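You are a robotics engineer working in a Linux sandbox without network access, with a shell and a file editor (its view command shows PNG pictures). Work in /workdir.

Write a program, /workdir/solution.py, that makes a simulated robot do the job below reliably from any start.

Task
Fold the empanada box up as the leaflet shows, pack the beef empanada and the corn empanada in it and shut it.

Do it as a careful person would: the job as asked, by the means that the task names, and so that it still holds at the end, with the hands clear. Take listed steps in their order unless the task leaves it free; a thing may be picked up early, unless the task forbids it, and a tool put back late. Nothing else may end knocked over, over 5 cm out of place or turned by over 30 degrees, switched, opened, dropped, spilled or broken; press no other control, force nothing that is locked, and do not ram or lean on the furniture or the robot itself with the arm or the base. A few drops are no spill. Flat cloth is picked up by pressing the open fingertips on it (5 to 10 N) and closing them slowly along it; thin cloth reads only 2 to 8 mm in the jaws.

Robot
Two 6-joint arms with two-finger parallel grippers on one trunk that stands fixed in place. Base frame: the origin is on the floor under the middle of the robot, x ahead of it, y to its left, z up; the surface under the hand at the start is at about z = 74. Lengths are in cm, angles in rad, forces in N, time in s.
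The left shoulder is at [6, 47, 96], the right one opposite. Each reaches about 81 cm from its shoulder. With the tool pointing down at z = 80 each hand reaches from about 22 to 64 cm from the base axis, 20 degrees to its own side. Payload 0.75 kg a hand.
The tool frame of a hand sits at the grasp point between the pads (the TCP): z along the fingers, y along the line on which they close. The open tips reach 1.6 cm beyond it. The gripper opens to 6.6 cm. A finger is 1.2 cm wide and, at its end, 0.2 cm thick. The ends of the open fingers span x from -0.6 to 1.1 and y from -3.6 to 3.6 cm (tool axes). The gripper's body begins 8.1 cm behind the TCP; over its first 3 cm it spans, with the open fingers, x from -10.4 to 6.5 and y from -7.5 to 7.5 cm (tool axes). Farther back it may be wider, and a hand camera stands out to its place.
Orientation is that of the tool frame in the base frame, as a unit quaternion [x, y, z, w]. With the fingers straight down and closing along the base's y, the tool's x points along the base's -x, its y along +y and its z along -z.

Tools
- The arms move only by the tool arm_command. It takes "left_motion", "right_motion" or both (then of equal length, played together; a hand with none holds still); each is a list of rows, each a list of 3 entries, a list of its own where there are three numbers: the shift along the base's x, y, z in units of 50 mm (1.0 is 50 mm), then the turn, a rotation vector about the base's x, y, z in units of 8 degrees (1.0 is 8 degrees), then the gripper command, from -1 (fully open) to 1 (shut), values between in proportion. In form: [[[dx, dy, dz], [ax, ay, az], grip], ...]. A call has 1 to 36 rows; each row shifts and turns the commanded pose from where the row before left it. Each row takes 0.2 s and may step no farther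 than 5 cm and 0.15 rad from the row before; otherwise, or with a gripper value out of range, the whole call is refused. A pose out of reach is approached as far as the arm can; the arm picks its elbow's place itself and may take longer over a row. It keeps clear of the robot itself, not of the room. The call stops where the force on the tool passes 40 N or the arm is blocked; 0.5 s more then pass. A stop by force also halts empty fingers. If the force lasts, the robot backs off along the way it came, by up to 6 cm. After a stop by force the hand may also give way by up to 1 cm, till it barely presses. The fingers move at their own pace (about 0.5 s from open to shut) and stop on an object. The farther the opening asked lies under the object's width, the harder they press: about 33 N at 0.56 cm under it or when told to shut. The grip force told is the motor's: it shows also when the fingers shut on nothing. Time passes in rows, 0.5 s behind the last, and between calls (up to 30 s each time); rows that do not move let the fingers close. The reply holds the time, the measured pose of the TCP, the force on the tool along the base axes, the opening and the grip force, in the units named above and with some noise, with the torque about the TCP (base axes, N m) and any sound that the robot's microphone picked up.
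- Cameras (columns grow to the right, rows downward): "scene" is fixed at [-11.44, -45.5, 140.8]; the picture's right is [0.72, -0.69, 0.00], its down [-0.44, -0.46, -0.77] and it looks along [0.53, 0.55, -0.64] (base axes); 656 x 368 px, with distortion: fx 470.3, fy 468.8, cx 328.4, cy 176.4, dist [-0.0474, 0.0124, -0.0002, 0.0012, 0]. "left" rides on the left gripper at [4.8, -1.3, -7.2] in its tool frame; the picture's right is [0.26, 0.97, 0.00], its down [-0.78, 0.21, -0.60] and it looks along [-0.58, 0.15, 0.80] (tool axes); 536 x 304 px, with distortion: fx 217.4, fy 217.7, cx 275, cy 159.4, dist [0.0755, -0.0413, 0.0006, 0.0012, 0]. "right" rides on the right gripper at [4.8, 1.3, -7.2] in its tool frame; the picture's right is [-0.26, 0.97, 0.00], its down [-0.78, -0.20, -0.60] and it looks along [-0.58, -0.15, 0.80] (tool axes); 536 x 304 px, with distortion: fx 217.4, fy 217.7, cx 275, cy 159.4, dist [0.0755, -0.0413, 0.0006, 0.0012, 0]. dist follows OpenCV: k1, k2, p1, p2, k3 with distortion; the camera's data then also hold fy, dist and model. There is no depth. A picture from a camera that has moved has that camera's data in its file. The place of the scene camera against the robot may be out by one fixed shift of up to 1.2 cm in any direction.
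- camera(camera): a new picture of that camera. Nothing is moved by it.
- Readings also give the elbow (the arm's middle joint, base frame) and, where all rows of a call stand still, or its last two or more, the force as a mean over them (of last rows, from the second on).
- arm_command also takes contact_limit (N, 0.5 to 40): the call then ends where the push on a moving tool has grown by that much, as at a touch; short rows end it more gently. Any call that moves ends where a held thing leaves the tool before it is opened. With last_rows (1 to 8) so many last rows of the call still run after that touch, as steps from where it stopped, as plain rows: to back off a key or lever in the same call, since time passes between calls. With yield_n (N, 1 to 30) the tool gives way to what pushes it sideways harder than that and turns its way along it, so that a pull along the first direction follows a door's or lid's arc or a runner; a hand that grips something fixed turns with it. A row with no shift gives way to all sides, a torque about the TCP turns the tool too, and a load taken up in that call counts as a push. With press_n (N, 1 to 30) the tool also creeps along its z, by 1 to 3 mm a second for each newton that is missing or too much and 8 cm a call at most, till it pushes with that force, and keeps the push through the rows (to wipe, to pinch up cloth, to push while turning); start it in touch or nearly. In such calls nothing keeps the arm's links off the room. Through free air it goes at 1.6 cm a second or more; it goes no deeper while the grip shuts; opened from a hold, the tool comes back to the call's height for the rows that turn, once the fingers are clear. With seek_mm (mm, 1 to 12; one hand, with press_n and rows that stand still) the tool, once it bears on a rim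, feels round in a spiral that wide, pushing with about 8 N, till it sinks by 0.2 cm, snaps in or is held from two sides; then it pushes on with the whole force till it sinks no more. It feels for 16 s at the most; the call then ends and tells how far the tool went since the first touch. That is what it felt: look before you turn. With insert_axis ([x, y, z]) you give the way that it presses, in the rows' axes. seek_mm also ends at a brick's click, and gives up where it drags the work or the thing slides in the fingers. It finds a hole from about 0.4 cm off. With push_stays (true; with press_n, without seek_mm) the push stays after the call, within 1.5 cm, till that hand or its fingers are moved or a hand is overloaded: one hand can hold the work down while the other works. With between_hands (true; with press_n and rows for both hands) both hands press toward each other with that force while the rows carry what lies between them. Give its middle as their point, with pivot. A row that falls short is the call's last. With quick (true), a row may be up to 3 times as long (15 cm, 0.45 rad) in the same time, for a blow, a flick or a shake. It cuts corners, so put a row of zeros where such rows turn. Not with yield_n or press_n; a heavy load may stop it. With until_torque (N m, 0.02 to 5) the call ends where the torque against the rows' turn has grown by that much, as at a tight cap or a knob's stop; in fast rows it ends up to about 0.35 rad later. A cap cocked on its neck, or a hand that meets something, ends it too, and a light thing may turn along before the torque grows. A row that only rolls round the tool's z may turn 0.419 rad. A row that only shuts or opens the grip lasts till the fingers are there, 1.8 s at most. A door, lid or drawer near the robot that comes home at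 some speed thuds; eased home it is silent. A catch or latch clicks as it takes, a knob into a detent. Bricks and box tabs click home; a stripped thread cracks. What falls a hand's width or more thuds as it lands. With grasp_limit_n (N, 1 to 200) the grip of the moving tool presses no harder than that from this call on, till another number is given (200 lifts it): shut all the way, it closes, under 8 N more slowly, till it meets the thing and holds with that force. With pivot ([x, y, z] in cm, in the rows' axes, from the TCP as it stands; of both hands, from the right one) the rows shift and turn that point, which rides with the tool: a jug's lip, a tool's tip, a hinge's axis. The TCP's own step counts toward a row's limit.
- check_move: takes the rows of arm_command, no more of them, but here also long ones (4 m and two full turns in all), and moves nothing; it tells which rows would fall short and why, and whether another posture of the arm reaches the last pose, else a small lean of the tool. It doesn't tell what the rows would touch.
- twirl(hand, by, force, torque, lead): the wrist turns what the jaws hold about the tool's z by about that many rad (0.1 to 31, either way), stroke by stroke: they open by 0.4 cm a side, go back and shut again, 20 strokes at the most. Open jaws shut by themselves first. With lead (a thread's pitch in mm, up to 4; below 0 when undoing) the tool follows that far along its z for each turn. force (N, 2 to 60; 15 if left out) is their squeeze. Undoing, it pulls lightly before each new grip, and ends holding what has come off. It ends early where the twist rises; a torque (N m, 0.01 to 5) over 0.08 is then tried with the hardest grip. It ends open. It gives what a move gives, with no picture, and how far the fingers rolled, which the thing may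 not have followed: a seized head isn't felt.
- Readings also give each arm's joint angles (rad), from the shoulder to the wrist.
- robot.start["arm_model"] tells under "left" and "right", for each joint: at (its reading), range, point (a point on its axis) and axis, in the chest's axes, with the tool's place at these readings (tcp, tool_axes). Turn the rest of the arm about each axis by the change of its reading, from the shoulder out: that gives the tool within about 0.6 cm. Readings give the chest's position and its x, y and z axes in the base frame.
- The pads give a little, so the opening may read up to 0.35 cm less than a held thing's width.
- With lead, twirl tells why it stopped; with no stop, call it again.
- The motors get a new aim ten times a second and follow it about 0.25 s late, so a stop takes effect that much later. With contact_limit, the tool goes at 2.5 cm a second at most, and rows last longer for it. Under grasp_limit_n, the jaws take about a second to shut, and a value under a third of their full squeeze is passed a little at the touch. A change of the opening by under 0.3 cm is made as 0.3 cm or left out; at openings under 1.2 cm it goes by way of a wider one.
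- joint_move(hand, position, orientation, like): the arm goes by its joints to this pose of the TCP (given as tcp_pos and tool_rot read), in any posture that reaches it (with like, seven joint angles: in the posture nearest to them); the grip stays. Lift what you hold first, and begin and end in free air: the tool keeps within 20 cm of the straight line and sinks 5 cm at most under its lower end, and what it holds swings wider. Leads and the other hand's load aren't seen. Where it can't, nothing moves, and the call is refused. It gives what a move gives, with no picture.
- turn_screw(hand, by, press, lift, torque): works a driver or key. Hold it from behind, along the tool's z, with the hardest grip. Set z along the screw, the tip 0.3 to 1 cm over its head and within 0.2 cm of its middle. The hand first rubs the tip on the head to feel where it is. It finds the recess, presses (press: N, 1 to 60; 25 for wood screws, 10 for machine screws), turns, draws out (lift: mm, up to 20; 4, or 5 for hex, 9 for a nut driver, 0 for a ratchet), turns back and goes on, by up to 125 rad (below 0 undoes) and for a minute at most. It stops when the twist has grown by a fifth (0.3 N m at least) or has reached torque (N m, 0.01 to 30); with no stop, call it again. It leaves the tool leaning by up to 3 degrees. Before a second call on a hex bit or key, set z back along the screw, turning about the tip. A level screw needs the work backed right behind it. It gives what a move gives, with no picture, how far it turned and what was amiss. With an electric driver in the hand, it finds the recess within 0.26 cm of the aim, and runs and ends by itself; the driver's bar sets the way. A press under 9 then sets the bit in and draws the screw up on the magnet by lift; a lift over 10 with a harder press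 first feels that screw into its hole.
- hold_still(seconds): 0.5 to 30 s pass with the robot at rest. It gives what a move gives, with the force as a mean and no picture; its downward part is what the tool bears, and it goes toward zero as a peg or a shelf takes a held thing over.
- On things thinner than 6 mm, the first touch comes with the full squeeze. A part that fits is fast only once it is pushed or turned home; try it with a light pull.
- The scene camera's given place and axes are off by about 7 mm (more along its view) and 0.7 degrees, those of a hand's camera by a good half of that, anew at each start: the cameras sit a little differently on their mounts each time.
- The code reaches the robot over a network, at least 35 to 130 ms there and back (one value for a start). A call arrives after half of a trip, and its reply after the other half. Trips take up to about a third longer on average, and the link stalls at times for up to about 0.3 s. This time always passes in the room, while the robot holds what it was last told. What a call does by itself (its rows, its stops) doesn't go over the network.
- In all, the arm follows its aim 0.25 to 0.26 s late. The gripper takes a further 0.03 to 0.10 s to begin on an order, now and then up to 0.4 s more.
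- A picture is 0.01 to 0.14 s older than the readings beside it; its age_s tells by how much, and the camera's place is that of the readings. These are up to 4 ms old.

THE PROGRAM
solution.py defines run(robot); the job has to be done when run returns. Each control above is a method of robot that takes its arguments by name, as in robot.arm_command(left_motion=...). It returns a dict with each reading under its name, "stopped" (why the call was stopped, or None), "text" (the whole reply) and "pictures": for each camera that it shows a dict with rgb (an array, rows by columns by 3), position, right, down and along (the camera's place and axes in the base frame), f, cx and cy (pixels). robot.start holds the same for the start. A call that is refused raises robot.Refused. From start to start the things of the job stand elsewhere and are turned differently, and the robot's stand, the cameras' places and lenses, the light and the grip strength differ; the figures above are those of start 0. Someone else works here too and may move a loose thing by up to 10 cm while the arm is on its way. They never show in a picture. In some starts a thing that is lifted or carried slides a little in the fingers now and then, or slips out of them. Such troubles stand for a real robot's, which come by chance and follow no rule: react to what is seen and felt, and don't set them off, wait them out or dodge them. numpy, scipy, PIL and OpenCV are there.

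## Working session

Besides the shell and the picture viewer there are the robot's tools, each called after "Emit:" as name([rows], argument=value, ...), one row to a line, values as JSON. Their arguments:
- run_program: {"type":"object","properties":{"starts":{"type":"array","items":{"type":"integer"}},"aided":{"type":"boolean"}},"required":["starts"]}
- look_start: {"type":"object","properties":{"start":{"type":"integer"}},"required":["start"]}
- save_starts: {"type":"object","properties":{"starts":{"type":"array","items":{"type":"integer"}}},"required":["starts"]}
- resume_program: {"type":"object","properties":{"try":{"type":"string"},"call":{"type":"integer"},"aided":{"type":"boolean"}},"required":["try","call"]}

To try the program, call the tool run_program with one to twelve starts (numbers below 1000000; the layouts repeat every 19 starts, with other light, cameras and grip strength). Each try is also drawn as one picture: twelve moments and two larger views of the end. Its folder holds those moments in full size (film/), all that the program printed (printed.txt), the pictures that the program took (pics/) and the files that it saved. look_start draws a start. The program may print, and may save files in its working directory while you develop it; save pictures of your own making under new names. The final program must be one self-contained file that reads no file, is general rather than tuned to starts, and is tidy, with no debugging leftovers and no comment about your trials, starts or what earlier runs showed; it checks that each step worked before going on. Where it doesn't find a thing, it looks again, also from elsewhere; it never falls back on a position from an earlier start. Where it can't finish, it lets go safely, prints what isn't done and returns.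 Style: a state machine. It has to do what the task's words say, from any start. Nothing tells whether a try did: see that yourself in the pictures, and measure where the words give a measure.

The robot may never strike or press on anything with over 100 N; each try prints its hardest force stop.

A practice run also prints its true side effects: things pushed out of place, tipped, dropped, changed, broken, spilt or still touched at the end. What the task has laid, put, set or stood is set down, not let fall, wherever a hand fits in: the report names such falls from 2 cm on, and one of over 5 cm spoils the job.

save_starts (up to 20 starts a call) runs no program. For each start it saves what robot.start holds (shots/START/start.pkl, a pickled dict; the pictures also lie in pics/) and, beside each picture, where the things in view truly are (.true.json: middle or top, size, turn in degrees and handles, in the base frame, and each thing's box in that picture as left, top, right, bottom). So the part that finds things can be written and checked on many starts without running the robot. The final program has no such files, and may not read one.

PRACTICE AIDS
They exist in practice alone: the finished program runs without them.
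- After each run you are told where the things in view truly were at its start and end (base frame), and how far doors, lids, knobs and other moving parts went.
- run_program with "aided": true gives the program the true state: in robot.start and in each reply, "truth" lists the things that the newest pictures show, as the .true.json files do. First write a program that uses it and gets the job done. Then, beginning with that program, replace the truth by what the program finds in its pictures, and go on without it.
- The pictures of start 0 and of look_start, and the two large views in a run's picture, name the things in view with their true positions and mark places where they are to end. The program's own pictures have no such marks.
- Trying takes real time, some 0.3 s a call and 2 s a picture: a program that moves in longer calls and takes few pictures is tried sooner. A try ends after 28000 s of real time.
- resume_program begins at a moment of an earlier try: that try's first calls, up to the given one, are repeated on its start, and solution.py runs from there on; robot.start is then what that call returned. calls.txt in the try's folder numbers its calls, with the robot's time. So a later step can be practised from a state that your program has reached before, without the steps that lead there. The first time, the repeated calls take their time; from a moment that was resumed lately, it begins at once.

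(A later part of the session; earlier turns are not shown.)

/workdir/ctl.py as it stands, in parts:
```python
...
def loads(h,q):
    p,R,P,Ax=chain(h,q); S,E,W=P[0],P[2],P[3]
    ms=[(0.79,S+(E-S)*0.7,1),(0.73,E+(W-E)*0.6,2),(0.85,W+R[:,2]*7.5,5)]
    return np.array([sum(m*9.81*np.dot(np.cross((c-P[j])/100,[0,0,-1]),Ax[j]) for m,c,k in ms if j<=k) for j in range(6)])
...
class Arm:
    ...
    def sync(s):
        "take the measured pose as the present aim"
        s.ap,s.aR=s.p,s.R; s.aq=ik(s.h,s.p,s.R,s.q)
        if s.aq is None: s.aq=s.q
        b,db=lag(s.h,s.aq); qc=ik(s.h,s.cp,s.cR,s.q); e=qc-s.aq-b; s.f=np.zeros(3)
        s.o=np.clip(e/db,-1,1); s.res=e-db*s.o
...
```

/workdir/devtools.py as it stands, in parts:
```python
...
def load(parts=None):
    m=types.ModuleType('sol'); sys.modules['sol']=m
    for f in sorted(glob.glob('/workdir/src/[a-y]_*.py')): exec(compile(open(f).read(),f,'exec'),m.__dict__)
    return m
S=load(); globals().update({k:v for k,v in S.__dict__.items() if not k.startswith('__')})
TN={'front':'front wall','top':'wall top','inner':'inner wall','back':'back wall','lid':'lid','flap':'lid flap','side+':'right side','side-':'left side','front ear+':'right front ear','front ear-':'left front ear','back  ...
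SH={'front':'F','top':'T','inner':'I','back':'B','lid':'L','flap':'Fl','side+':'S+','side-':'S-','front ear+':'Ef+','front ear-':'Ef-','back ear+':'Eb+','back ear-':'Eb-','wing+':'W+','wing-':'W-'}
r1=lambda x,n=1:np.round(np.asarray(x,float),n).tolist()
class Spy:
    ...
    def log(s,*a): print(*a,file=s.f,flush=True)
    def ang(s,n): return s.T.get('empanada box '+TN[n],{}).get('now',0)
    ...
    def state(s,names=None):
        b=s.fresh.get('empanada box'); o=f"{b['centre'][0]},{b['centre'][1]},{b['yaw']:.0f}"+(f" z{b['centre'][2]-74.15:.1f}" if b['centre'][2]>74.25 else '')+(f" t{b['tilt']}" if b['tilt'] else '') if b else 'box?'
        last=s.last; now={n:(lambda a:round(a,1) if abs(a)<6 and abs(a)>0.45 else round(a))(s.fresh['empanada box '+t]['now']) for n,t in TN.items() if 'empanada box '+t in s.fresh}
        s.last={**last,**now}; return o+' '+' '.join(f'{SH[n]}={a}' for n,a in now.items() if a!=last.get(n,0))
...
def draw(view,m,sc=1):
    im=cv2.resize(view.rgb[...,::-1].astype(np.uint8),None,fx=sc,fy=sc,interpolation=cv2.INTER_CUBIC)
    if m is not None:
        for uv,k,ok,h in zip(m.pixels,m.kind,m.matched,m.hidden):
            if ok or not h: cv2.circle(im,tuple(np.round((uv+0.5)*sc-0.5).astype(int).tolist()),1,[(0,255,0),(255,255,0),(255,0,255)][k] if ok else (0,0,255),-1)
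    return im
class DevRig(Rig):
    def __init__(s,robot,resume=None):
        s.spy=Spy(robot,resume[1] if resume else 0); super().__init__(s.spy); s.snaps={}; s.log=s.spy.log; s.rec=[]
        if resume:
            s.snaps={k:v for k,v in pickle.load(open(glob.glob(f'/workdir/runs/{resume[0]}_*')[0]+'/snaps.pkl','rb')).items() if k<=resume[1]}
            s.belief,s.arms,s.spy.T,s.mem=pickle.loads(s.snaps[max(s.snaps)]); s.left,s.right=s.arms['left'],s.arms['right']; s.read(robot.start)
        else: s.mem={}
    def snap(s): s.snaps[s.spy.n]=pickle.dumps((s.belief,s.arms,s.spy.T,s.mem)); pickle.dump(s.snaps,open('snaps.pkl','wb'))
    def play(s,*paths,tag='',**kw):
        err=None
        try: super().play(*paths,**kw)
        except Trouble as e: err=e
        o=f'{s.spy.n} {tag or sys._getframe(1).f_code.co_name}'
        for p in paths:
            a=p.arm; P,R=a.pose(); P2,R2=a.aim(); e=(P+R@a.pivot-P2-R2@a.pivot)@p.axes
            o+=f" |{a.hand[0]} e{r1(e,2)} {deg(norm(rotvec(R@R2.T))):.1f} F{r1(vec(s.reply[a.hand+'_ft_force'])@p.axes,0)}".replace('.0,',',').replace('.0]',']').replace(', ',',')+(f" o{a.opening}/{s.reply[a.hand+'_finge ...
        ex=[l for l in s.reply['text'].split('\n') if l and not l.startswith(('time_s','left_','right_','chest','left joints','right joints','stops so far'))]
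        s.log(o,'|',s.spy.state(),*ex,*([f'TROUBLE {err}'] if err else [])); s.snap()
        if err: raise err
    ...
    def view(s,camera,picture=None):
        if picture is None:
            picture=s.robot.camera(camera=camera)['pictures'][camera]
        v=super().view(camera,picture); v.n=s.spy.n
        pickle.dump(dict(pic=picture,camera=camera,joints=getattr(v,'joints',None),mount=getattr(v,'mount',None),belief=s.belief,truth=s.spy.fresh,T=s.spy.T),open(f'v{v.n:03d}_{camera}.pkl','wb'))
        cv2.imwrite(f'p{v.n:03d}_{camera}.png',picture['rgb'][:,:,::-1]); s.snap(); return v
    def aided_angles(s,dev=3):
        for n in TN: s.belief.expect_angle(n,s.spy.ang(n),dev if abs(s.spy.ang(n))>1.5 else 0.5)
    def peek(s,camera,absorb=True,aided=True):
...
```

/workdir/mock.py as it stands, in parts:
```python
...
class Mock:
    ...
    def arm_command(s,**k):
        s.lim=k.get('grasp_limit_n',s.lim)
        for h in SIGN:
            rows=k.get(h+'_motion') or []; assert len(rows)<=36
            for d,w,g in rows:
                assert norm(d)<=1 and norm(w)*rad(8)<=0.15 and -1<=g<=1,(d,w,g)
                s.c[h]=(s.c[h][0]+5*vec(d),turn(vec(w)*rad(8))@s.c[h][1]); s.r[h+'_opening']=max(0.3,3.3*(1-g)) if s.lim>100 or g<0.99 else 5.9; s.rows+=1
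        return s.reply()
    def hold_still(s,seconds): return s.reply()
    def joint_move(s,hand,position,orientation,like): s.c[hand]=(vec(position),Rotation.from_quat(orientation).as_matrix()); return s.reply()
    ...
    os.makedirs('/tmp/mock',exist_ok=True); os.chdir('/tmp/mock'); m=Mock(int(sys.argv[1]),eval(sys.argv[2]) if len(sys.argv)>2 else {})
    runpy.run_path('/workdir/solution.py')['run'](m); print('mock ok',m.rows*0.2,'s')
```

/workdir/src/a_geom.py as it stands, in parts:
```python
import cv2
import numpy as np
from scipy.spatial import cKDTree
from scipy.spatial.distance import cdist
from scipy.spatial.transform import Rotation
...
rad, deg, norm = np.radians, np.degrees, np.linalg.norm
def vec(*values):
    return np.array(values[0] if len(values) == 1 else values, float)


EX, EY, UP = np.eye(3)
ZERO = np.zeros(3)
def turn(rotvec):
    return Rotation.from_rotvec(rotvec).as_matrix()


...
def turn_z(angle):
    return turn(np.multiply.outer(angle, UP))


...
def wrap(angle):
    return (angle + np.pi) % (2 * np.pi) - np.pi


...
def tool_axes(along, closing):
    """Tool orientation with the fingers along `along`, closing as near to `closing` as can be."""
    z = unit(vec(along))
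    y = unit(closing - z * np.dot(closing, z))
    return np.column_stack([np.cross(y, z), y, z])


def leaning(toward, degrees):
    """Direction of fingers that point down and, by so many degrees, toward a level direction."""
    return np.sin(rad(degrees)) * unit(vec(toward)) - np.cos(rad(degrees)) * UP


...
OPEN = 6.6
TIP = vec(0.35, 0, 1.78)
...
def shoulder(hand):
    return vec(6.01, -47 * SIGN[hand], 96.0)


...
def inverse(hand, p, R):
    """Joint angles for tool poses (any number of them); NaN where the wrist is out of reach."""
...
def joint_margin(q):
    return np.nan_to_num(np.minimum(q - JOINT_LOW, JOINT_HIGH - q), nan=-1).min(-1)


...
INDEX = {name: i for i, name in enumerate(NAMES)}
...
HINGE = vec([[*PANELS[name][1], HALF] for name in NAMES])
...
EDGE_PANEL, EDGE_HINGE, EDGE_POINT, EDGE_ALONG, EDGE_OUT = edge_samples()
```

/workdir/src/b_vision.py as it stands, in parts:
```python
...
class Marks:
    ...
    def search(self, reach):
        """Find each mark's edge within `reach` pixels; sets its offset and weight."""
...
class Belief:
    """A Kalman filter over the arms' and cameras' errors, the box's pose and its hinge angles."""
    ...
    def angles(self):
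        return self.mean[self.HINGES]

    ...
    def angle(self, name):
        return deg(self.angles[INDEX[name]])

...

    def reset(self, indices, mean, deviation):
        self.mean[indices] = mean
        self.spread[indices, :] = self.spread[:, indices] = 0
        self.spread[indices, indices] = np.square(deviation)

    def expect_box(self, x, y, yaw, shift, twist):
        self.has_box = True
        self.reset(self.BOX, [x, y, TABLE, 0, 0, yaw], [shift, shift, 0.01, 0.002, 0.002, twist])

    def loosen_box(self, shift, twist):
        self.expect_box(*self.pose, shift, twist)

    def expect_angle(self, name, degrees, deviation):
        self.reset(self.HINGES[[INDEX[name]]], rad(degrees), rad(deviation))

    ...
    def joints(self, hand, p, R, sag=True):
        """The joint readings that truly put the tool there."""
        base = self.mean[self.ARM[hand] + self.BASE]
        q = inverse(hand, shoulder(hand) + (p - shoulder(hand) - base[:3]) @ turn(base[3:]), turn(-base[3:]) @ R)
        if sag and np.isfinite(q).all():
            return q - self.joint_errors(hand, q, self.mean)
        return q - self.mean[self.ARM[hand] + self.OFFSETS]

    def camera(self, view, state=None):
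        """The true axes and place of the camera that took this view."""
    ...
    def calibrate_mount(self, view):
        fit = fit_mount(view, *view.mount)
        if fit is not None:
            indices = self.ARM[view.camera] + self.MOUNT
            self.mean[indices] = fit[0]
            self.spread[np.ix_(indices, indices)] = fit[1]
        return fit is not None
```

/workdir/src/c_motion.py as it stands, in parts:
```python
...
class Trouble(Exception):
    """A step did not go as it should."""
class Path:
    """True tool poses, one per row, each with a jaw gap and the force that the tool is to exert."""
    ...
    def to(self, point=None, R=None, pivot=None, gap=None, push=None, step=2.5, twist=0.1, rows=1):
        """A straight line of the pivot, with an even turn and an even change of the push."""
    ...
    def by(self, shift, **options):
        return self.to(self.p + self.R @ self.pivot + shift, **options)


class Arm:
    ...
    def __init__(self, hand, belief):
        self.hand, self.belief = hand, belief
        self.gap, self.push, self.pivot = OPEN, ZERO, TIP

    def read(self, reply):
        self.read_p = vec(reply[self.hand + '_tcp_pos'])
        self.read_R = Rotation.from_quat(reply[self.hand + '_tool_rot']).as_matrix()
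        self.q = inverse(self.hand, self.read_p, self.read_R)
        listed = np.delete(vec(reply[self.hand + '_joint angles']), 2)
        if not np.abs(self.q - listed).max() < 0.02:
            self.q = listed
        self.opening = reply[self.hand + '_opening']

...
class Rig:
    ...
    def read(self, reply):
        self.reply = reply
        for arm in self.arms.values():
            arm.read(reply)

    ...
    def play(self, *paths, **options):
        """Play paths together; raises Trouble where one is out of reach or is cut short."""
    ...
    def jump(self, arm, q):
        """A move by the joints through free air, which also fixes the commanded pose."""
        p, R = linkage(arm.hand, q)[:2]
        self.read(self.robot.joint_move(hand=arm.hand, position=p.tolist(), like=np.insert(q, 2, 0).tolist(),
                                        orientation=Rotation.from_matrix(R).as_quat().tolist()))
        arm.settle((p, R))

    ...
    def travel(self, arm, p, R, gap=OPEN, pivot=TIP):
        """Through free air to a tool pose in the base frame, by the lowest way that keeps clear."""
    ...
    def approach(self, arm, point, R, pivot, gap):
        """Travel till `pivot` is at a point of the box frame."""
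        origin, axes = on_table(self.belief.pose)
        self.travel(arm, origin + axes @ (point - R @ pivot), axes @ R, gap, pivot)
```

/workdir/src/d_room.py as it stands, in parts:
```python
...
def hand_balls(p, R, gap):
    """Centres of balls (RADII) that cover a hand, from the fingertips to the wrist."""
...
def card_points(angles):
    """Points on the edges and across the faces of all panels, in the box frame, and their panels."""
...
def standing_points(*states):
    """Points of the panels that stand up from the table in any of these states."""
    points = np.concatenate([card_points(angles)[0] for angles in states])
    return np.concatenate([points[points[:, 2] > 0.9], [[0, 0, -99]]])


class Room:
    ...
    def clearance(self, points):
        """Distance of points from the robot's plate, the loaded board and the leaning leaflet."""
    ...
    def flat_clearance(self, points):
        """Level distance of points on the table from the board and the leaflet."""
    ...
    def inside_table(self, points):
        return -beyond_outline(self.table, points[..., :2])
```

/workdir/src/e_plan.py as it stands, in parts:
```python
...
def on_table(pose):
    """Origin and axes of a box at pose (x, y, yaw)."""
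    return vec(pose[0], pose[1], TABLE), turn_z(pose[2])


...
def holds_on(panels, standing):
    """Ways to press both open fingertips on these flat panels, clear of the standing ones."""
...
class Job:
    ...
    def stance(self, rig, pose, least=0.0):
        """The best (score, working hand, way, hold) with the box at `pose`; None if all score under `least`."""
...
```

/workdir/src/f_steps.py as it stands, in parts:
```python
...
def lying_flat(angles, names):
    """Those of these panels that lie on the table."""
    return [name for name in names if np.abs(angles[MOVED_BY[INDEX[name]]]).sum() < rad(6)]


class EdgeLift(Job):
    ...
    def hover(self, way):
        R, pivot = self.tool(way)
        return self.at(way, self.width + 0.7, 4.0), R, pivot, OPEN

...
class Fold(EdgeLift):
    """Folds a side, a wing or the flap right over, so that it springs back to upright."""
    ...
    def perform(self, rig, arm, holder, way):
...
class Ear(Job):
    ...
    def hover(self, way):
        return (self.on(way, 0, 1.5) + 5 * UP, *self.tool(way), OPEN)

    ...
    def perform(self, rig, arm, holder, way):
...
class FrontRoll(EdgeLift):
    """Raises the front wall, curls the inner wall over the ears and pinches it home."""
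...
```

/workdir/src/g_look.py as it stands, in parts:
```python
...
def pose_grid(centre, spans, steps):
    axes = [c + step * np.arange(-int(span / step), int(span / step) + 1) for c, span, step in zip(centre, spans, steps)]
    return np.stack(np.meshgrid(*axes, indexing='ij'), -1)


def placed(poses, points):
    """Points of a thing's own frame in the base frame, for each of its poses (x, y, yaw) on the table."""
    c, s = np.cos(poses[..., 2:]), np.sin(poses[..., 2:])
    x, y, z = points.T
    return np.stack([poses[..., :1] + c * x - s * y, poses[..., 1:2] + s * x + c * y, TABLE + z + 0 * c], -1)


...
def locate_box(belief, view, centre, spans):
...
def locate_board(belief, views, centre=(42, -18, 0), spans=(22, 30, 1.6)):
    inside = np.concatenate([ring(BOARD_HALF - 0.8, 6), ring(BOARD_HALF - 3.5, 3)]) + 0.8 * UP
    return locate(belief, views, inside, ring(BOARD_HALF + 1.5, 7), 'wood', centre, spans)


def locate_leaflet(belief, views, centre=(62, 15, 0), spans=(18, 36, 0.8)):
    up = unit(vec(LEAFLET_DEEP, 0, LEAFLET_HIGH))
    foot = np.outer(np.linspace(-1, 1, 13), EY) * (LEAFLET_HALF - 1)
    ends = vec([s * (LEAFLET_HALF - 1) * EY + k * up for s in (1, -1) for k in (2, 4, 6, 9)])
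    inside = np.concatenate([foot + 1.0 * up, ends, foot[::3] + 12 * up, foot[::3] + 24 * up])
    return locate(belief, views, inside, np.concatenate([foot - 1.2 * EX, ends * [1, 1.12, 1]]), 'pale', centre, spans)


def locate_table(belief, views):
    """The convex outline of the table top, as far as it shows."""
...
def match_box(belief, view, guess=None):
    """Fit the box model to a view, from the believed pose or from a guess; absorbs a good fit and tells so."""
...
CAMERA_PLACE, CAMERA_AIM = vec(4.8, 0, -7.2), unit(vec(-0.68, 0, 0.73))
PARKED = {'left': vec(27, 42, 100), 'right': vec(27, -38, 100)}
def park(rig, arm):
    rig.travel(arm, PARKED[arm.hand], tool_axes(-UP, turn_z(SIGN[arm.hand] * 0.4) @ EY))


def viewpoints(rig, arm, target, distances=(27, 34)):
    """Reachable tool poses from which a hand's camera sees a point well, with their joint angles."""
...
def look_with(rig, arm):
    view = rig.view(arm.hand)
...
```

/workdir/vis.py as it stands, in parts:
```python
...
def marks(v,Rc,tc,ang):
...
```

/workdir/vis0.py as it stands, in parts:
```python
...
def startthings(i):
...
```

View /workdir/v/a.png

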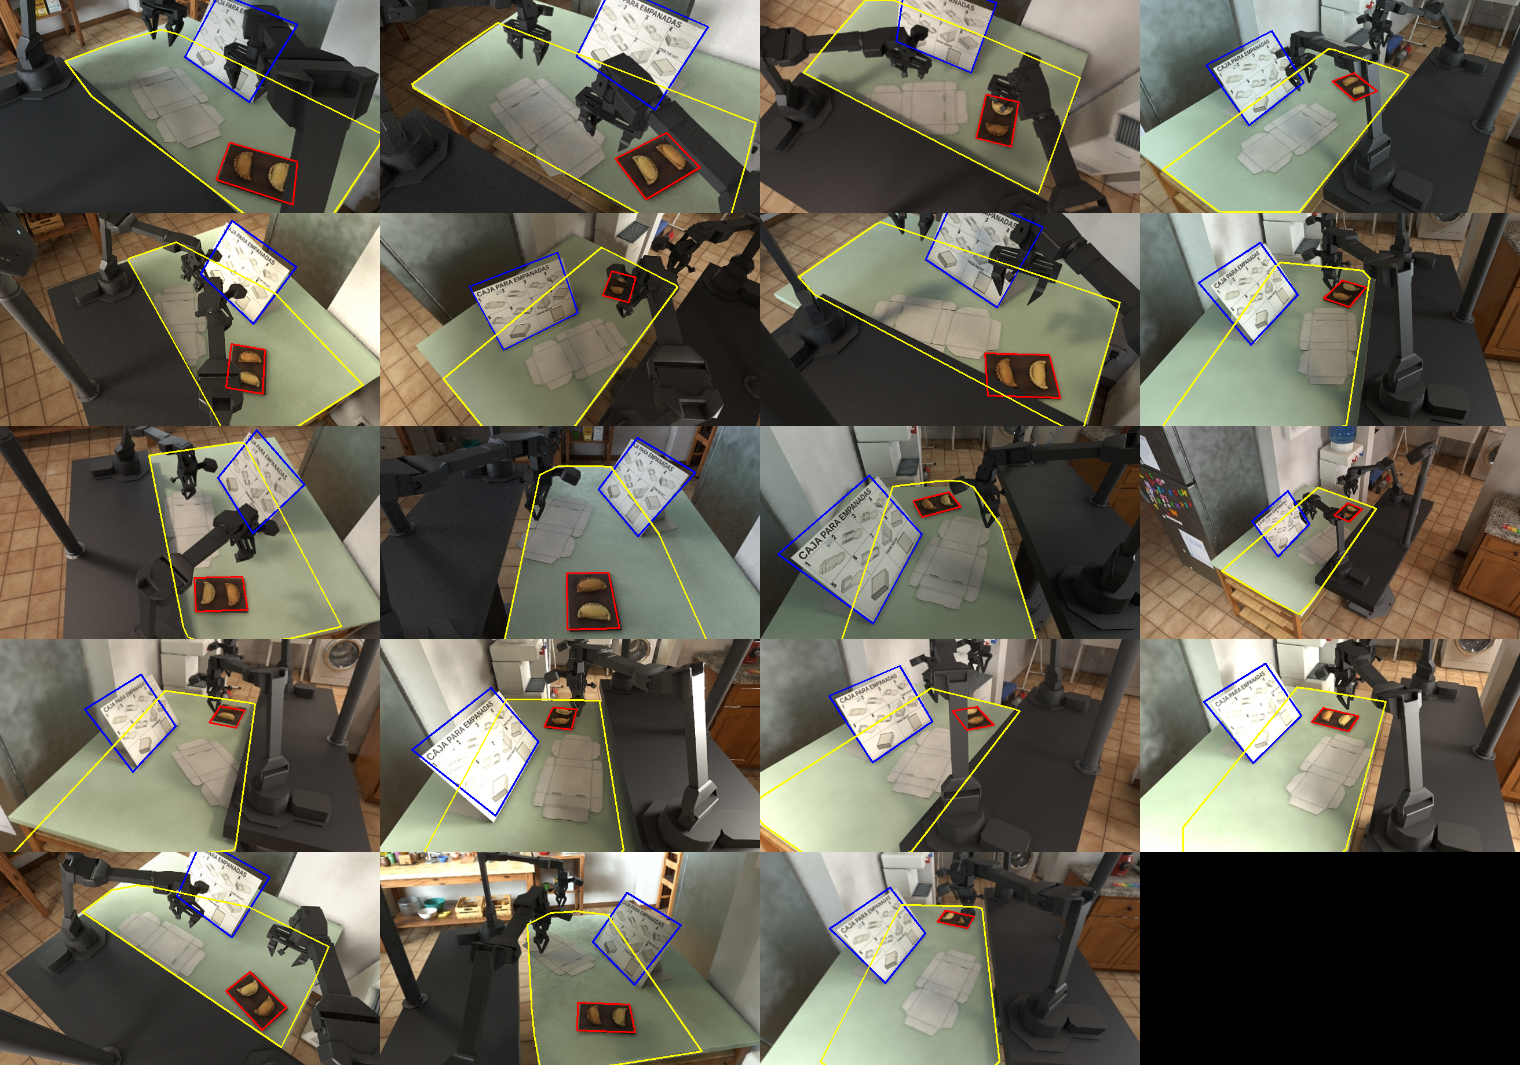

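```bash
cd /workdir
cat >> src/g_look.py <<'E'


def find_box(rig, views, centre, spans):
    """Search the views for the box round a pose; tells whether the model then fitted one of them."""
    belief, guesses = rig.belief, []
    halves = [vec(0, 0, 0), vec(0, 0, np.pi)] if spans[2] > 1.5 else [ZERO]
    for view in views:
        guesses += [(*locate_box(belief, view, centre + half, spans), view) for half in halves]
    for pose, _, view in sorted(guesses, key=lambda guess: -guess[1]):
        trial = copy.deepcopy(belief)
        trial.expect_box(*pose, 3, 0.12)
        if match_box(trial, view) and view.marks.matched.sum() > 45:
            belief.take_over(trial)
            return True
    return False


def calibrate(rig, arm, count):
    """Look at the box in several different postures, which tells the arm's errors; returns the views."""
    origin, axes = on_table(rig.belief.pose)
    middle = origin + 6 * axes[:, 1]
    nearer = middle + 9 * axes[:, 1] * np.sign((shoulder(arm.hand) - middle) @ axes[:, 1])
    p, R, q = (np.concatenate(part) for part in zip(viewpoints(rig, arm, middle), viewpoints(rig, arm, nearer)))
    views, tried = [], [arm.q]
    while len(views) < count and len(tried) <= count + 3 and len(q):
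        k = cdist(q * [1, 1, 1, 1.5, 1.5, 0.6], vec(tried) * [1, 1, 1, 1.5, 1.5, 0.6]).min(1).argmax()
        tried.append(q[k])
        try:
            rig.travel(arm, p[k], R[k])
        except Trouble:
            continue
        view = look_with(rig, arm)
        if match_box(rig.belief, view) or match_box(
                rig.belief, view, locate_box(rig.belief, view, rig.belief.pose, (7, 7, 0.25))[0]):
            views.append(view)
    park(rig, arm)
    return views


def map_room(rig, views):
    board, board_score = locate_board(rig.belief, views)
    leaflet, leaflet_score = locate_leaflet(rig.belief, views)
    rig.room.board = board if board_score > 0.5 else None
    rig.room.leaflet = leaflet if leaflet_score > 0.5 else None
    rig.room.table = locate_table(rig.belief, views)


def survey(rig):
    views = [rig.view(camera, picture) for camera, picture in rig.robot.start['pictures'].items()]
    for view in views:
        if view.camera in rig.arms:
            rig.arms[view.camera].mounted = rig.belief.calibrate_mount(view)
    for arm in rig.arms.values():
        rig.jump(arm, inverse(arm.hand, PARKED[arm.hand], tool_axes(-UP, turn_z(SIGN[arm.hand] * 0.4) @ EY)))
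    views.append(rig.view('scene'))
    if not find_box(rig, [view for view in views if view.camera != 'right'], vec(40, 20, 0), (20, 28, np.pi / 2)):
        raise Trouble('the box was not found')
    for view in views:
        if not hasattr(view, 'marks'):
            match_box(rig.belief, view)
    map_room(rig, views)
    views += calibrate(rig, rig.left, 4) + calibrate(rig, rig.right, 4)
    map_room(rig, views)
E
cat > src/h_move.py <<'E'


# ---------------------------------------------------------------- moving the box about

CENTROID = vec([[0, 6.4, 0]])
HOME = vec(39, 25, np.pi)
TRUNK_RADIUS = 17.0


class Handle:
    """A way to take the box along: pressing on a flat panel, or gripping a standing side."""

    def __init__(self, hand, point, R, pivot, pressed, cost):
        self.hand, self.point, self.R, self.pivot, self.pressed, self.cost = hand, point, R, pivot, pressed, cost

    def usable(self, rig, poses):
        """At which box poses the arm reaches this handle and keeps clear of the room."""
        p = placed(poses, (self.point - self.R @ self.pivot)[None])[:, 0]
        R = turn_z(poses[:, 2]) @ self.R
        good = joint_margin(rig.belief.joints(self.hand, p, R, sag=False)) > 0.07
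        balls = hand_balls(p[good], R[good], OPEN if self.pressed else 3.0)
        good[good] = ((rig.room.clearance(balls) - RADII).min(1) > 1.2) & (rig.room.inside_table(p[good]) > 4)
        return good


def handles(angles):
    found = []
    for name in ('side+', 'side-'):
        if abs(deg(angles[INDEX[name]]) - 90) < 25:
            found += [Handle(hand, vec(HINGE[INDEX[name], 0], y, 1.8), tool_axes(leaning(EY, lean), side * EX), TIP,
                             False, abs(lean) / 3 + (hand == 'right') * 3)
                      for hand in SIGN for y in (3.5, -3.5) for lean in (0, 25, -25) for side in (1, -1)]
    if not found:
        holds = holds_on(lying_flat(angles, ('floor', 'back', 'lid', 'front', 'side+', 'side-')), standing_points(angles))
        found = [Handle('left', spot, R, pivot, True, abs(lean) / 3 + norm(spot - CENTROID) / 2)
                 for spot, R, pivot, lean in holds[::7] if 0 < lean < 30]
    return found


class Chart:
    """A grid of box poses round the present one, and which of them are free."""

    def __init__(self, rig, turning):
        self.rig, here = rig, rig.belief.pose
        poses = pose_grid(here, (30, 40, 3.7 * turning), (1.5, 2.0, rad(10)))
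        poses = poses[np.abs(poses[:, 0, 0, 0] - 40) < 19][:, np.abs(poses[0, :, 0, 1] - 16) < 31]
        self.shape, self.poses = poses.shape[:3], poses.reshape(-1, 3)
        self.start = norm(self.poses - here, axis=1).argmin()
        card = card_points(rig.belief.angles)[0][:len(EDGE_POINT[::2]):3]
        points = placed(self.poses, card)
        self.room = np.min([rig.room.flat_clearance(points).min(1),
                            norm(points[..., :2], axis=-1).min(1) - TRUNK_RADIUS,
                            np.where(card[:, 2] > 3, points[..., 0] - PLATE_FRONT, 99).min(1),
                            rig.room.inside_table(placed(self.poses, CENTROID))[:, 0] - 4], 0)
        self.free = self.room > min(1.2, self.room[self.start] - 0.1)
        index = np.arange(len(self.poses)).reshape(self.shape)
        links = [(index[tuple(slice(max(0, -k), n - max(0, k)) for k, n in zip(step, self.shape))].ravel(),
                  index[tuple(slice(max(0, k), n - max(0, -k)) for k, n in zip(step, self.shape))].ravel())
                 for step in np.argwhere(np.ones((3, 3, 3)))[:13] - 1]
        self.a, self.b = np.concatenate(links, 1)
        self.length = (norm((self.poses[self.a] - self.poses[self.b]) * [1, 1, 12], axis=1)
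                       * (1 + 0.5 * np.clip(4 - self.room[self.a], 0, 4)))

    def costs(self, handle):
        """How far it is to each pose by this handle, and from which pose each is reached."""
        usable = self.free.copy()
        usable[usable] = handle.usable(self.rig, self.poses[usable])
        both = usable[self.a] & usable[self.b]
        graph = coo_matrix((self.length[both], (self.a[both], self.b[both])), (len(usable),) * 2)
        return dijkstra(graph, directed=False, indices=self.start, return_predecessors=True)


def plan_move(rig, suits, least):
    """A handle and a route to a pose that `suits` (a scoring function) better than `least`; None if there is none."""
    here = rig.belief.pose
    ways = [handle for handle in handles(rig.belief.angles) if handle.usable(rig, here[None])[0]]
    if not ways:
        return None
    ways = sorted(ways, key=lambda handle: handle.cost)[:14]
    chart = Chart(rig, not ways[0].pressed)
    costs, parents = (np.array(part) for part in zip(*(chart.costs(handle) for handle in ways)))
    costs += vec([handle.cost for handle in ways])[:, None]
    away = chart.poses - HOME
    price = (costs.min(0) / 500 + norm(away[:, :2], axis=1) / 100 + np.abs(wrap(away[:, 2])) / 5
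             + np.clip(3 - chart.room, 0, 3) / 10)
    best, value = None, -np.inf
    for k in np.argsort(price)[:min(2500, np.isfinite(price).sum())]:
        if 1 - price[k] <= value:
            break
        score = suits(chart.poses[k], max(least, value + price[k]))
        if score > least and score - price[k] > value:
            best, value = k, score - price[k]
    if best is None or best == chart.start:
        return None
    way, route = costs[:, best].argmin(), [best]
    while route[-1] != chart.start:
        route.append(parents[way, route[-1]])
    return ways[way], chart.poses[route[::-1]]


def move_box(rig, handle, route):
    arm, high = rig.arms[handle.hand], 3.5 if handle.pressed else 5.5
    rig.approach(arm, handle.point + high * UP, handle.R, handle.pivot, OPEN)
    check_box(rig, arm)
    if handle.pressed:
        rig.play(rig.path(arm).to(handle.point + 0.6 * UP).to(handle.point, push=-11 * UP, rows=3))
    else:
        rig.play(rig.path(arm).to(handle.point + 4 * UP, gap=4.0).to(handle.point, step=1.2).to(gap=0, rows=3),
                 grasp_limit_n=18)
        if not 0.03 < arm.opening < 0.7:
            raise Trouble('the side is not in the fingers')
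    route = route + np.linspace(1, 0, len(route))[:, None] * (rig.belief.pose - route[0])
    for _ in range(2):
        route[1:-1] = (route[:-2] + 2 * route[1:-1] + route[2:]) / 4
    path = Path(arm)
    for pose in route[1:]:
        origin, axes = on_table(pose)
        path.to(origin + axes @ handle.point, axes @ handle.R, step=1.8)
    rig.play(path)
    rig.belief.expect_box(*route[-1], 1.0, 0.05)
    path = rig.path(arm) if handle.pressed else rig.path(arm).to(gap=3.0, rows=3)
    rig.play(path.by(high * UP, push=ZERO, rows=3).to(gap=OPEN), grasp_limit_n=200)
E
cat >> src/g_look.py <<'E'


class Moved(Trouble):
    """The box is not where it was."""


def check_box(rig, arm):
    """Refine the box's pose with a hand's camera just before that hand touches it."""
    before = rig.belief.pose
    rig.belief.loosen_box(0.4, 0.02)
    view = look_with(rig, arm)
    if not match_box(rig.belief, view) and (~view.marks.hidden).sum() > 30:
        raise Moved('the box is not where it was')
    if norm((rig.belief.pose - before) * [1, 1, 15]) > 2.0:
        raise Moved('the box has shifted')


def observe(rig, about=ZERO):
    """Look at the box from above, round a point of its frame, and bring the belief up to date."""
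    rig.belief.loosen_box(0.8, 0.04)
    origin, axes = on_table(rig.belief.pose)
    arm = rig.left
    p, R, q = viewpoints(rig, arm, origin + axes @ about, (27,))
    k = (norm(q - arm.q, axis=1) / 6 + R[:, 2] @ CAMERA_AIM).argmin()
    rig.travel(arm, p[k], R[k])
    view = look_with(rig, arm)
    if not match_box(rig.belief, view) and not find_box(rig, [view], rig.belief.pose, (14, 14, 0.7)):
        raise Trouble('the box was not found')
E
python3 - <<'E'
s=open('/workdir/src/a_geom.py').read()
s=s.replace("import cv2\n","import copy\n\nimport cv2\n").replace("from scipy.spatial import cKDTree\n","from scipy.sparse import coo_matrix\nfrom scipy.sparse.csgraph import dijkstra\nfrom scipy.spatial import cKDTree\n")
open('/workdir/src/a_geom.py','w').write(s)
s=open('/workdir/src/b_vision.py').read()
s=s.replace('''    def reset(self, indices''','''    def take_over(self, other):
        self.mean, self.spread, self.has_box = other.mean, other.spread, other.has_box

    def reset(self, indices''')
open('/workdir/src/b_vision.py','w').write(s)
s=open('/workdir/src/c_motion.py').read()
s=s.replace("        self.gap, self.push, self.pivot = OPEN, ZERO, TIP\n","        self.gap, self.push, self.pivot, self.mounted = OPEN, ZERO, TIP, False\n")
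open('/workdir/src/c_motion.py','w').write(s)
s=open('/workdir/devtools.py').read()
s=s.replace("s.belief,s.arms,s.spy.T,s.mem=pickle.loads(s.snaps[max(s.snaps)])","s.belief,s.arms,s.spy.T,s.mem,s.room=pickle.loads(s.snaps[max(s.snaps)])").replace("pickle.dumps((s.belief,s.arms,s.spy.T,s.mem))","pickle.dumps((s.belief,s.arms,s.spy.T,s.mem,s.room))")
s=s.replace("s.snaps={}; s.log=s.spy.log; s.rec=[]","s.snaps={}; s.log=s.spy.log; s.rec=[]; s.aid=False; hook(s)")
s=s.replace("        cv2.imwrite(f'p{v.n:03d}_{camera}.png',picture['rgb'][:,:,::-1]); s.snap(); return v","        cv2.imwrite(f'p{v.n:03d}_{camera}.png',picture['rgb'][:,:,::-1]); s.snap()\n        if s.aid: s.aided_angles()\n        return v")
s=s.replace("o=f'{s.spy.n} {tag or sys._getframe(1).f_code.co_name}'","o=f'{s.spy.n} {tag or sys._getframe(1).f_code.co_name}'\n        if o.endswith('travel') and not err: s.snap(); return")
s+='''
_match=S.match_box
def hook(g):
    def match(belief,view,guess=None):
        p0=belief.pose; ok=_match(belief,view,guess); m=getattr(view,'marks',None); d=belief.pose-p0
        if m is not None: cv2.imwrite(f'p{view.n:03d}_{view.camera}.png',draw(view,m))
        t=g.spy.T.get('empanada box'); e=f" err{r1(belief.pose[:2]-t['centre'][:2])},{deg(wrap(belief.pose[2]-rad(t['yaw']))):.0f}" if t else ''
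        g.log(view.n,'look',view.camera[0],'ok' if ok else 'BAD',f'{m.matched.sum()}/{(~m.hidden).sum()}' if m is not None else '',f'd{r1(d[:2],2)},{deg(d[2]):.1f}'+e,'|',g.spy.state(),'|',' '.join(f'{SH[n]}~{belief.angle(n):.0f}' for n in TN if abs(belief.angle(n)-g.spy.ang(n))>4 and g.spy.T)); g.snap(); return ok
    S.match_box=match
'''
open('/workdir/devtools.py','w').write(s)
E
cat > exp.py <<'E'
from devtools import *
def make(name,a): return FrontRoll(a) if name=='front' else Ear(name,a) if 'ear' in name else Fold(name,a)
def suits(g,job):
    def f(pose,least):
        s=job.stance(g,pose,least); return s[0] if s else 0
    return f
def place(g,job):
    for _ in range(3):
        s=job.stance(g,g.belief.pose)
        if s and s[0]>0.55: return s
        m=plan_move(g,suits(g,job),s[0]+0.15 if s else 0)
        if not m: break
        g.log('MOVE',m[0].hand,r1(m[0].point),m[0].pressed,r1(m[1][0]*[1,1,57.3]),'->',r1(m[1][-1]*[1,1,57.3]),len(m[1]))
        park(g,g.arms[OTHER[m[0].hand]]); move_box(g,*m); park(g,g.right); observe(g)
    return job.stance(g,g.belief.pose)
def begin(g,job,s):
    score,hand,way,(spot,R,pivot,lean)=s; arm,holder=g.arms[hand],g.arms[OTHER[hand]]
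    g.log('JOB',job.name,f'{score:.2f}',hand,way,'hold',r1(spot),lean,r1(R[:,2])); g.mem['s']=s
    park(g,arm); g.approach(holder,spot+3*UP,R,pivot,OPEN)
    g.play(g.path(holder).to(spot+0.6*UP).to(spot,push=-HOLD_FORCE*UP,rows=4))
    g.approach(arm,*job.hover(way)); check_box(g,arm); return arm,holder,way
def finish(g,arm,holder,about=ZERO):
    park(g,arm); g.play(g.path(holder).to(push=ZERO,rows=2).by(4*UP)); park(g,holder); observe(g,about)
def do(g,name):
    job=make(name,g.belief.angles); s=place(g,job)
    if not s: raise Trouble('no stance for '+name)
    arm,holder,way=begin(g,job,s); job.perform(g,arm,holder,way)
    for n in([name,'top','inner'] if name=='front' else [name]): g.belief.expect_angle(n,90,10)
    finish(g,arm,holder,vec(0,18,0) if name[:4] in('wing','flap') else ZERO)
E
cat > solution.py <<'E'
import sys; sys.path.insert(0,'/workdir')
from exp import *
def run(robot):
    g=DevRig(robot); g.aid=True
    survey(g); g.log('ROOM',r1(g.room.board),r1(g.room.leaflet))
    for n in('side+','side-','front ear-','back ear-','back ear+','front ear+','front'): do(g,n)
E
python3 - <<'E'
s=open('/workdir/mock.py').read()
s=s.replace("s.r[h+'_opening']=max(0.3,3.3*(1-g)) if s.lim>100 or g<0.99 else 5.9","s.r[h+'_opening']=max(0.3,3.3*(1-g))")
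s=s.replace("    def hold_still","""    def sync(s,belief):
        s.ang=belief.angles.copy(); b=s.th['empanada box']; b['centre']=[*r1(belief.pose[:2]),74.15]; b['yaw']=deg(belief.pose[2])
        for n,t in TN.items(): s.th['empanada box '+t]['now']=belief.angle(n)
    def hold_still""")
s=s.replace("    runpy.run_path","""    view=DevRig.view
    def v2(s,camera,picture=None):
        if s.belief.has_box: m.sync(s.belief)
        return view(s,camera,picture)
    DevRig.view=v2
    runpy.run_path""")
open('/workdir/mock.py','w').write(s)
E
time python3 mock.py 0; grep -E 'JOB|MOVE|ROOM|BAD|TROUBLE' /tmp/mock/log.txt; tail -3 /tmp/mock/log.txt
```

```text
3 look s BAD 240/455 d[0.0, 0.0],0.0 err[-0.2, -0.2],0 | 41.8,21.8,164  | 
0 look r BAD 44/116 d[0.0, 0.0],0.0 err[0.4, 1.4],-0 | 41.8,21.8,164  | 
5 look l BAD 158/452 d[0.0, 0.0],0.0 err[-0.0, 0.0],0 | 42.3,22.0,164  | 
5 look l BAD 160/452 d[0.0, 0.0],0.0 err[-0.0, 0.0],0 | 42.3,22.0,164  | 
8 look l BAD 137/461 d[0.0, 0.0],0.0 err[-0.0, 0.0],0 | 42.3,22.0,164  | 
8 look l BAD 136/461 d[0.0, 0.0],0.0 err[-0.0, 0.0],0 | 42.3,22.0,164  | 
11 look l BAD 61/469 d[0.0, 0.0],0.0 err[-0.0, 0.0],0 | 42.3,22.0,164  | 
11 look l BAD 62/469 d[0.0, 0.0],0.0 err[-0.0, 0.0],0 | 42.3,22.0,164  | 
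14 look l BAD 67/470 d[0.0, 0.0],0.0 err[-0.0, 0.0],0 | 42.3,22.0,164  | 
14 look l BAD 117/470 d[0.0, 0.0],0.0 err[-0.0, 0.0],0 | 42.3,22.0,164  | 
16 look l BAD 87/466 d[0.0, 0.0],0.0 err[-0.0, 0.0],0 | 42.3,22.0,164  | 
16 look l BAD 87/466 d[0.0, 0.0],0.0 err[-0.0, 0.0],0 | 42.3,22.0,164  | 
18 look l BAD 220/433 d[0.0, 0.0],0.0 err[-0.0, 0.0],0 | 42.3,22.0,164  | 
18 look l BAD 220/433 d[0.0, 0.0],0.0 err[-0.0, 0.0],0 | 42.3,22.0,164  | 
20 look l BAD 165/409 d[0.0, 0.0],0.0 err[-0.0, 0.0],0 | 42.3,22.0,164  | 
20 look l BAD 165/409 d[0.0, 0.0],0.0 err[-0.0, 0.0],0 | 42.3,22.0,164  | 
23 look r BAD 203/428 d[0.0, 0.0],0.0 err[-0.0, 0.0],0 | 42.3,22.0,164  | 
23 look r BAD 203/428 d[0.0, 0.0],0.0 err[-0.0, 0.0],0 | 42.3,22.0,164  | 
25 look r BAD 243/461 d[0.0, 0.0],0.0 err[-0.0, 0.0],0 | 42.3,22.0,164  | 
25 look r BAD 243/461 d[0.0, 0.0],0.0 err[-0.0, 0.0],0 | 42.3,22.0,164  | 
27 look r BAD 237/461 d[0.0, 0.0],0.0 err[-0.0, 0.0],0 | 42.3,22.0,164  | 
27 look r BAD 237/461 d[0.0, 0.0],0.0 err[-0.0, 0.0],0 | 42.3,22.0,164  | 
29 look r BAD 238/458 d[0.0, 0.0],0.0 err[-0.0, 0.0],0 | 42.3,22.0,164  | 
29 look r BAD 238/458 d[0.0, 0.0],0.0 err[-0.0, 0.0],0 | 42.3,22.0,164  | 
31 look r BAD 242/461 d[0.0, 0.0],0.0 err[-0.0, 0.0],0 | 42.3,22.0,164  | 
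31 look r BAD 242/461 d[0.0, 0.0],0.0 err[-0.0, 0.0],0 | 42.3,22.0,164  | 
33 look r BAD 240/465 d[0.0, 0.0],0.0 err[-0.0, 0.0],0 | 42.3,22.0,164  | 
33 look r BAD 240/465 d[0.0, 0.0],0.0 err[-0.0, 0.0],0 | 42.3,22.0,164  | 
35 look r BAD 194/398 d[0.0, 0.0],0.0 err[-0.0, 0.0],0 | 42.3,22.0,164  | 
35 look r BAD 194/398 d[0.0, 0.0],0.0 err[-0.0, 0.0],0 | 42.3,22.0,164  | 
ROOM [37.1, -27.1, 0.5] [63.6, 16.1, -0.1]
MOVE left [-0.0, 5.0, 0.3] True [42.3, 22.0, 163.6] -> [46.8, 18.0, 163.6] 4
39 look l BAD 82/212 d[0.0, 0.0],0.0 err[-0.0, 0.0],0 | 42.3,22.0,164  | 
ROOM [37.1, -27.1, 0.5] [63.6, 16.1, -0.1]
MOVE left [-0.0, 5.0, 0.3] True [42.3, 22.0, 163.6] -> [46.8, 18.0, 163.6] 4
39 look l BAD 82/212 d[0.0, 0.0],0.0 err[-0.0, 0.0],0 | 42.3,22.0,164  | Traceback (most recent call last):
  File "/workdir/mock.py", line 45, in <module>
    runpy.run_path('/workdir/solution.py')['run'](m); print('mock ok',m.rows*0.2,'s')
    ~~~~~~~~~~~~~~~~~~~~~~~~~~~~~~~~~~~~~~~~~~~~~^^^
  File "/workdir/solution.py", line 6, in run
    for n in('side+','side-','front ear-','back ear-','back ear+','front ear+','front'): do(g,n)
                                                                                         ~~^^^^^
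  File "/workdir/exp.py", line 25, in do
    job=make(name,g.belief.angles); s=place(g,job)
                                      ~~~~~^^^^^^^
  File "/workdir/exp.py", line 14, in place
    park(g,g.arms[OTHER[m[0].hand]]); move_box(g,*m); park(g,g.right); observe(g)
                                      ~~~~~~~~^^^^^^
  File "/workdir/src/h_move.py", line 104, in move_box
    check_box(rig, arm)
    ~~~~~~~~~^^^^^^^^^^
  File "/workdir/src/g_look.py", line 207, in check_box
    raise Moved('the box is not where it was')
sol.Moved: the box is not where it was

real	0m23.874s
user	0m23.600s
sys	0m0.539s
```

```bash
cd /workdir && cat > mock.py <<'E'
"kinematic stand-in for the robot with perfect seeing, to test planning: python3 mock.py START..."
import sys,os,runpy,copy,traceback; sys.path.insert(0,'/workdir')
from devtools import *
import devtools,vis0
class Mock:
    class Refused(Exception): pass
    def __init__(s,i):
        s.start=pickle.load(open(f'/workdir/shots/{i}/start.pkl','rb')); s.th={t['name']:t for t in vis0.startthings(i)}; s.room=pickle.load(open(f'/workdir/v/room{i}.pkl','rb'))
        s.start['truth']=[]; s.r={k:v for k,v in s.start.items() if k!='pictures'}; s.r['text']=''
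        s.c={h:(vec(s.r[h+'_tcp_pos']),Rotation.from_quat(s.r[h+'_tool_rot']).as_matrix()) for h in SIGN}; s.rows=0; s.calls=0; s.pics=0; s.lim=200
    def reply(s):
        s.calls+=1
        for h,(p,R) in s.c.items():
            s.r[h+'_tcp_pos']=p.tolist(); s.r[h+'_tool_rot']=Rotation.from_matrix(R).as_quat().tolist(); s.r[h+'_joint angles']=np.insert(inverse(h,p,R),2,0).tolist()
        return dict(s.r)
    def arm_command(s,**k):
        s.lim=k.get('grasp_limit_n',s.lim)
        for h in SIGN:
            rows=k.get(h+'_motion') or []; assert len(rows)<=36
            for d,w,g in rows:
                assert norm(d)<=1 and norm(w)*rad(8)<=0.15 and -1<=g<=1,(d,w,g)
                s.c[h]=(s.c[h][0]+5*vec(d),turn(vec(w)*rad(8))@s.c[h][1]); s.r[h+'_opening']=max(0.3 if s.lim>10 else 4.2,3.3*(1-g)); s.rows+=1
        return s.reply()
    def hold_still(s,seconds): return s.reply()
    def joint_move(s,hand,position,orientation,like): s.c[hand]=(vec(position),Rotation.from_quat(orientation).as_matrix()); return s.reply()
    def camera(s,camera): s.pics+=1; return dict(s.reply(),pictures={camera:None})
def patch(m):
    def view(s,camera,picture=None):
        if picture is None: s.robot.camera(camera=camera)
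        return types.SimpleNamespace(camera=camera,n=0)
    def find(rig,*a): rig.belief.expect_box(*m.room['box'],1,.1); return True
    def room(rig,*a): rig.room.board,rig.room.leaflet,rig.room.table=m.room['board'],m.room['leaflet'],m.room['table']
    DevRig.view=view; DevRig.snap=lambda s:0; devtools.hook=lambda g:0; S.match_box=lambda *a:True; S.find_box=find; S.map_room=room; Belief.calibrate_mount=lambda *a:True
    if os.path.exists('/workdir/mock_extra.py'): exec(open('/workdir/mock_extra.py').read(),globals(),dict(m=m))
if __name__=='__main__':
  for i in sys.argv[1:]:
    os.makedirs(f'/tmp/mock/{i}',exist_ok=True); os.chdir(f'/tmp/mock/{i}'); m=Mock(int(i)); patch(m); t=time.time()
    try: runpy.run_path(os.environ.get('SOL','/workdir/solution.py'))['run'](m); r='ok'
    except Trouble as e: r=f'TROUBLE {e} '+' '.join(f.name for f in traceback.extract_tb(e.__traceback__)[2:])
    L=open('log.txt').read().split('\n')
    print(i,r,f'{m.rows*0.2:.0f}s {m.calls}c {m.pics}p cpu{time.time()-t:.0f}',' '.join('M' if l[:4]=='MOVE' else re.search(r' (\d\.\d)\d (.)',l).expand(r'\2\1') for l in L if l[:4] in('MOVE','JOB ')),flush=True)
E
time python3 mock.py 0; grep -E 'JOB|MOVE|ROOM|BAD|TROUBLE' /tmp/mock/0/log.txt
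```

```text
0 ok 355s 159c 29p cpu7 M l0.7 M l0.9 l0.7 l1.0 r1.0 M l0.8 l1.0
ROOM [36.4, -25.8, 0.4] [63.6, 16.3, -0.1]
MOVE left [-0.0, 5.0, 0.3] True [41.8, 21.8, 164.0] -> [44.8, 19.8, 164.0] 3
JOB side+ 0.72 left (-4.5, 0, -1) hold [-3.3, 10.8, 0.3] 47 [-0.0, -0.7, -0.7]
MOVE left [8.2, 3.5, 1.8] False [44.8, 19.8, 164.0] -> [34.3, 19.8, 204.0] 8
JOB side- 0.98 left (4.5, 0, -1) hold [-0.0, 10.8, 0.3] 47 [-0.4, -0.6, -0.7]
JOB front ear- 0.79 left (0, 1) hold [-0.0, 10.8, 0.3] 36 [-0.5, -0.3, -0.8]
JOB back ear- 1.00 left (0, -1) hold [-0.0, 19.5, 0.3] -18 [-0.3, -0.0, -1.0]
JOB back ear+ 1.00 right (-33, 1) hold [3.3, -6.6, 0.3] 5 [-0.1, 0.0, -1.0]
MOVE left [8.2, 3.5, 1.8] False [34.3, 19.8, 204.0] -> [40.3, 21.8, 174.0] 5
JOB front ear+ 0.84 left (0, 1) hold [3.3, 10.8, 0.3] 36 [-0.3, -0.5, -0.8]
JOB front 1.00 left (0, 0, 1) hold [-0.0, 25.3, 0.3] 5 [0.0, 0.1, -1.0]
real	0m7.803s
user	0m7.038s
sys	0m0.881s
```

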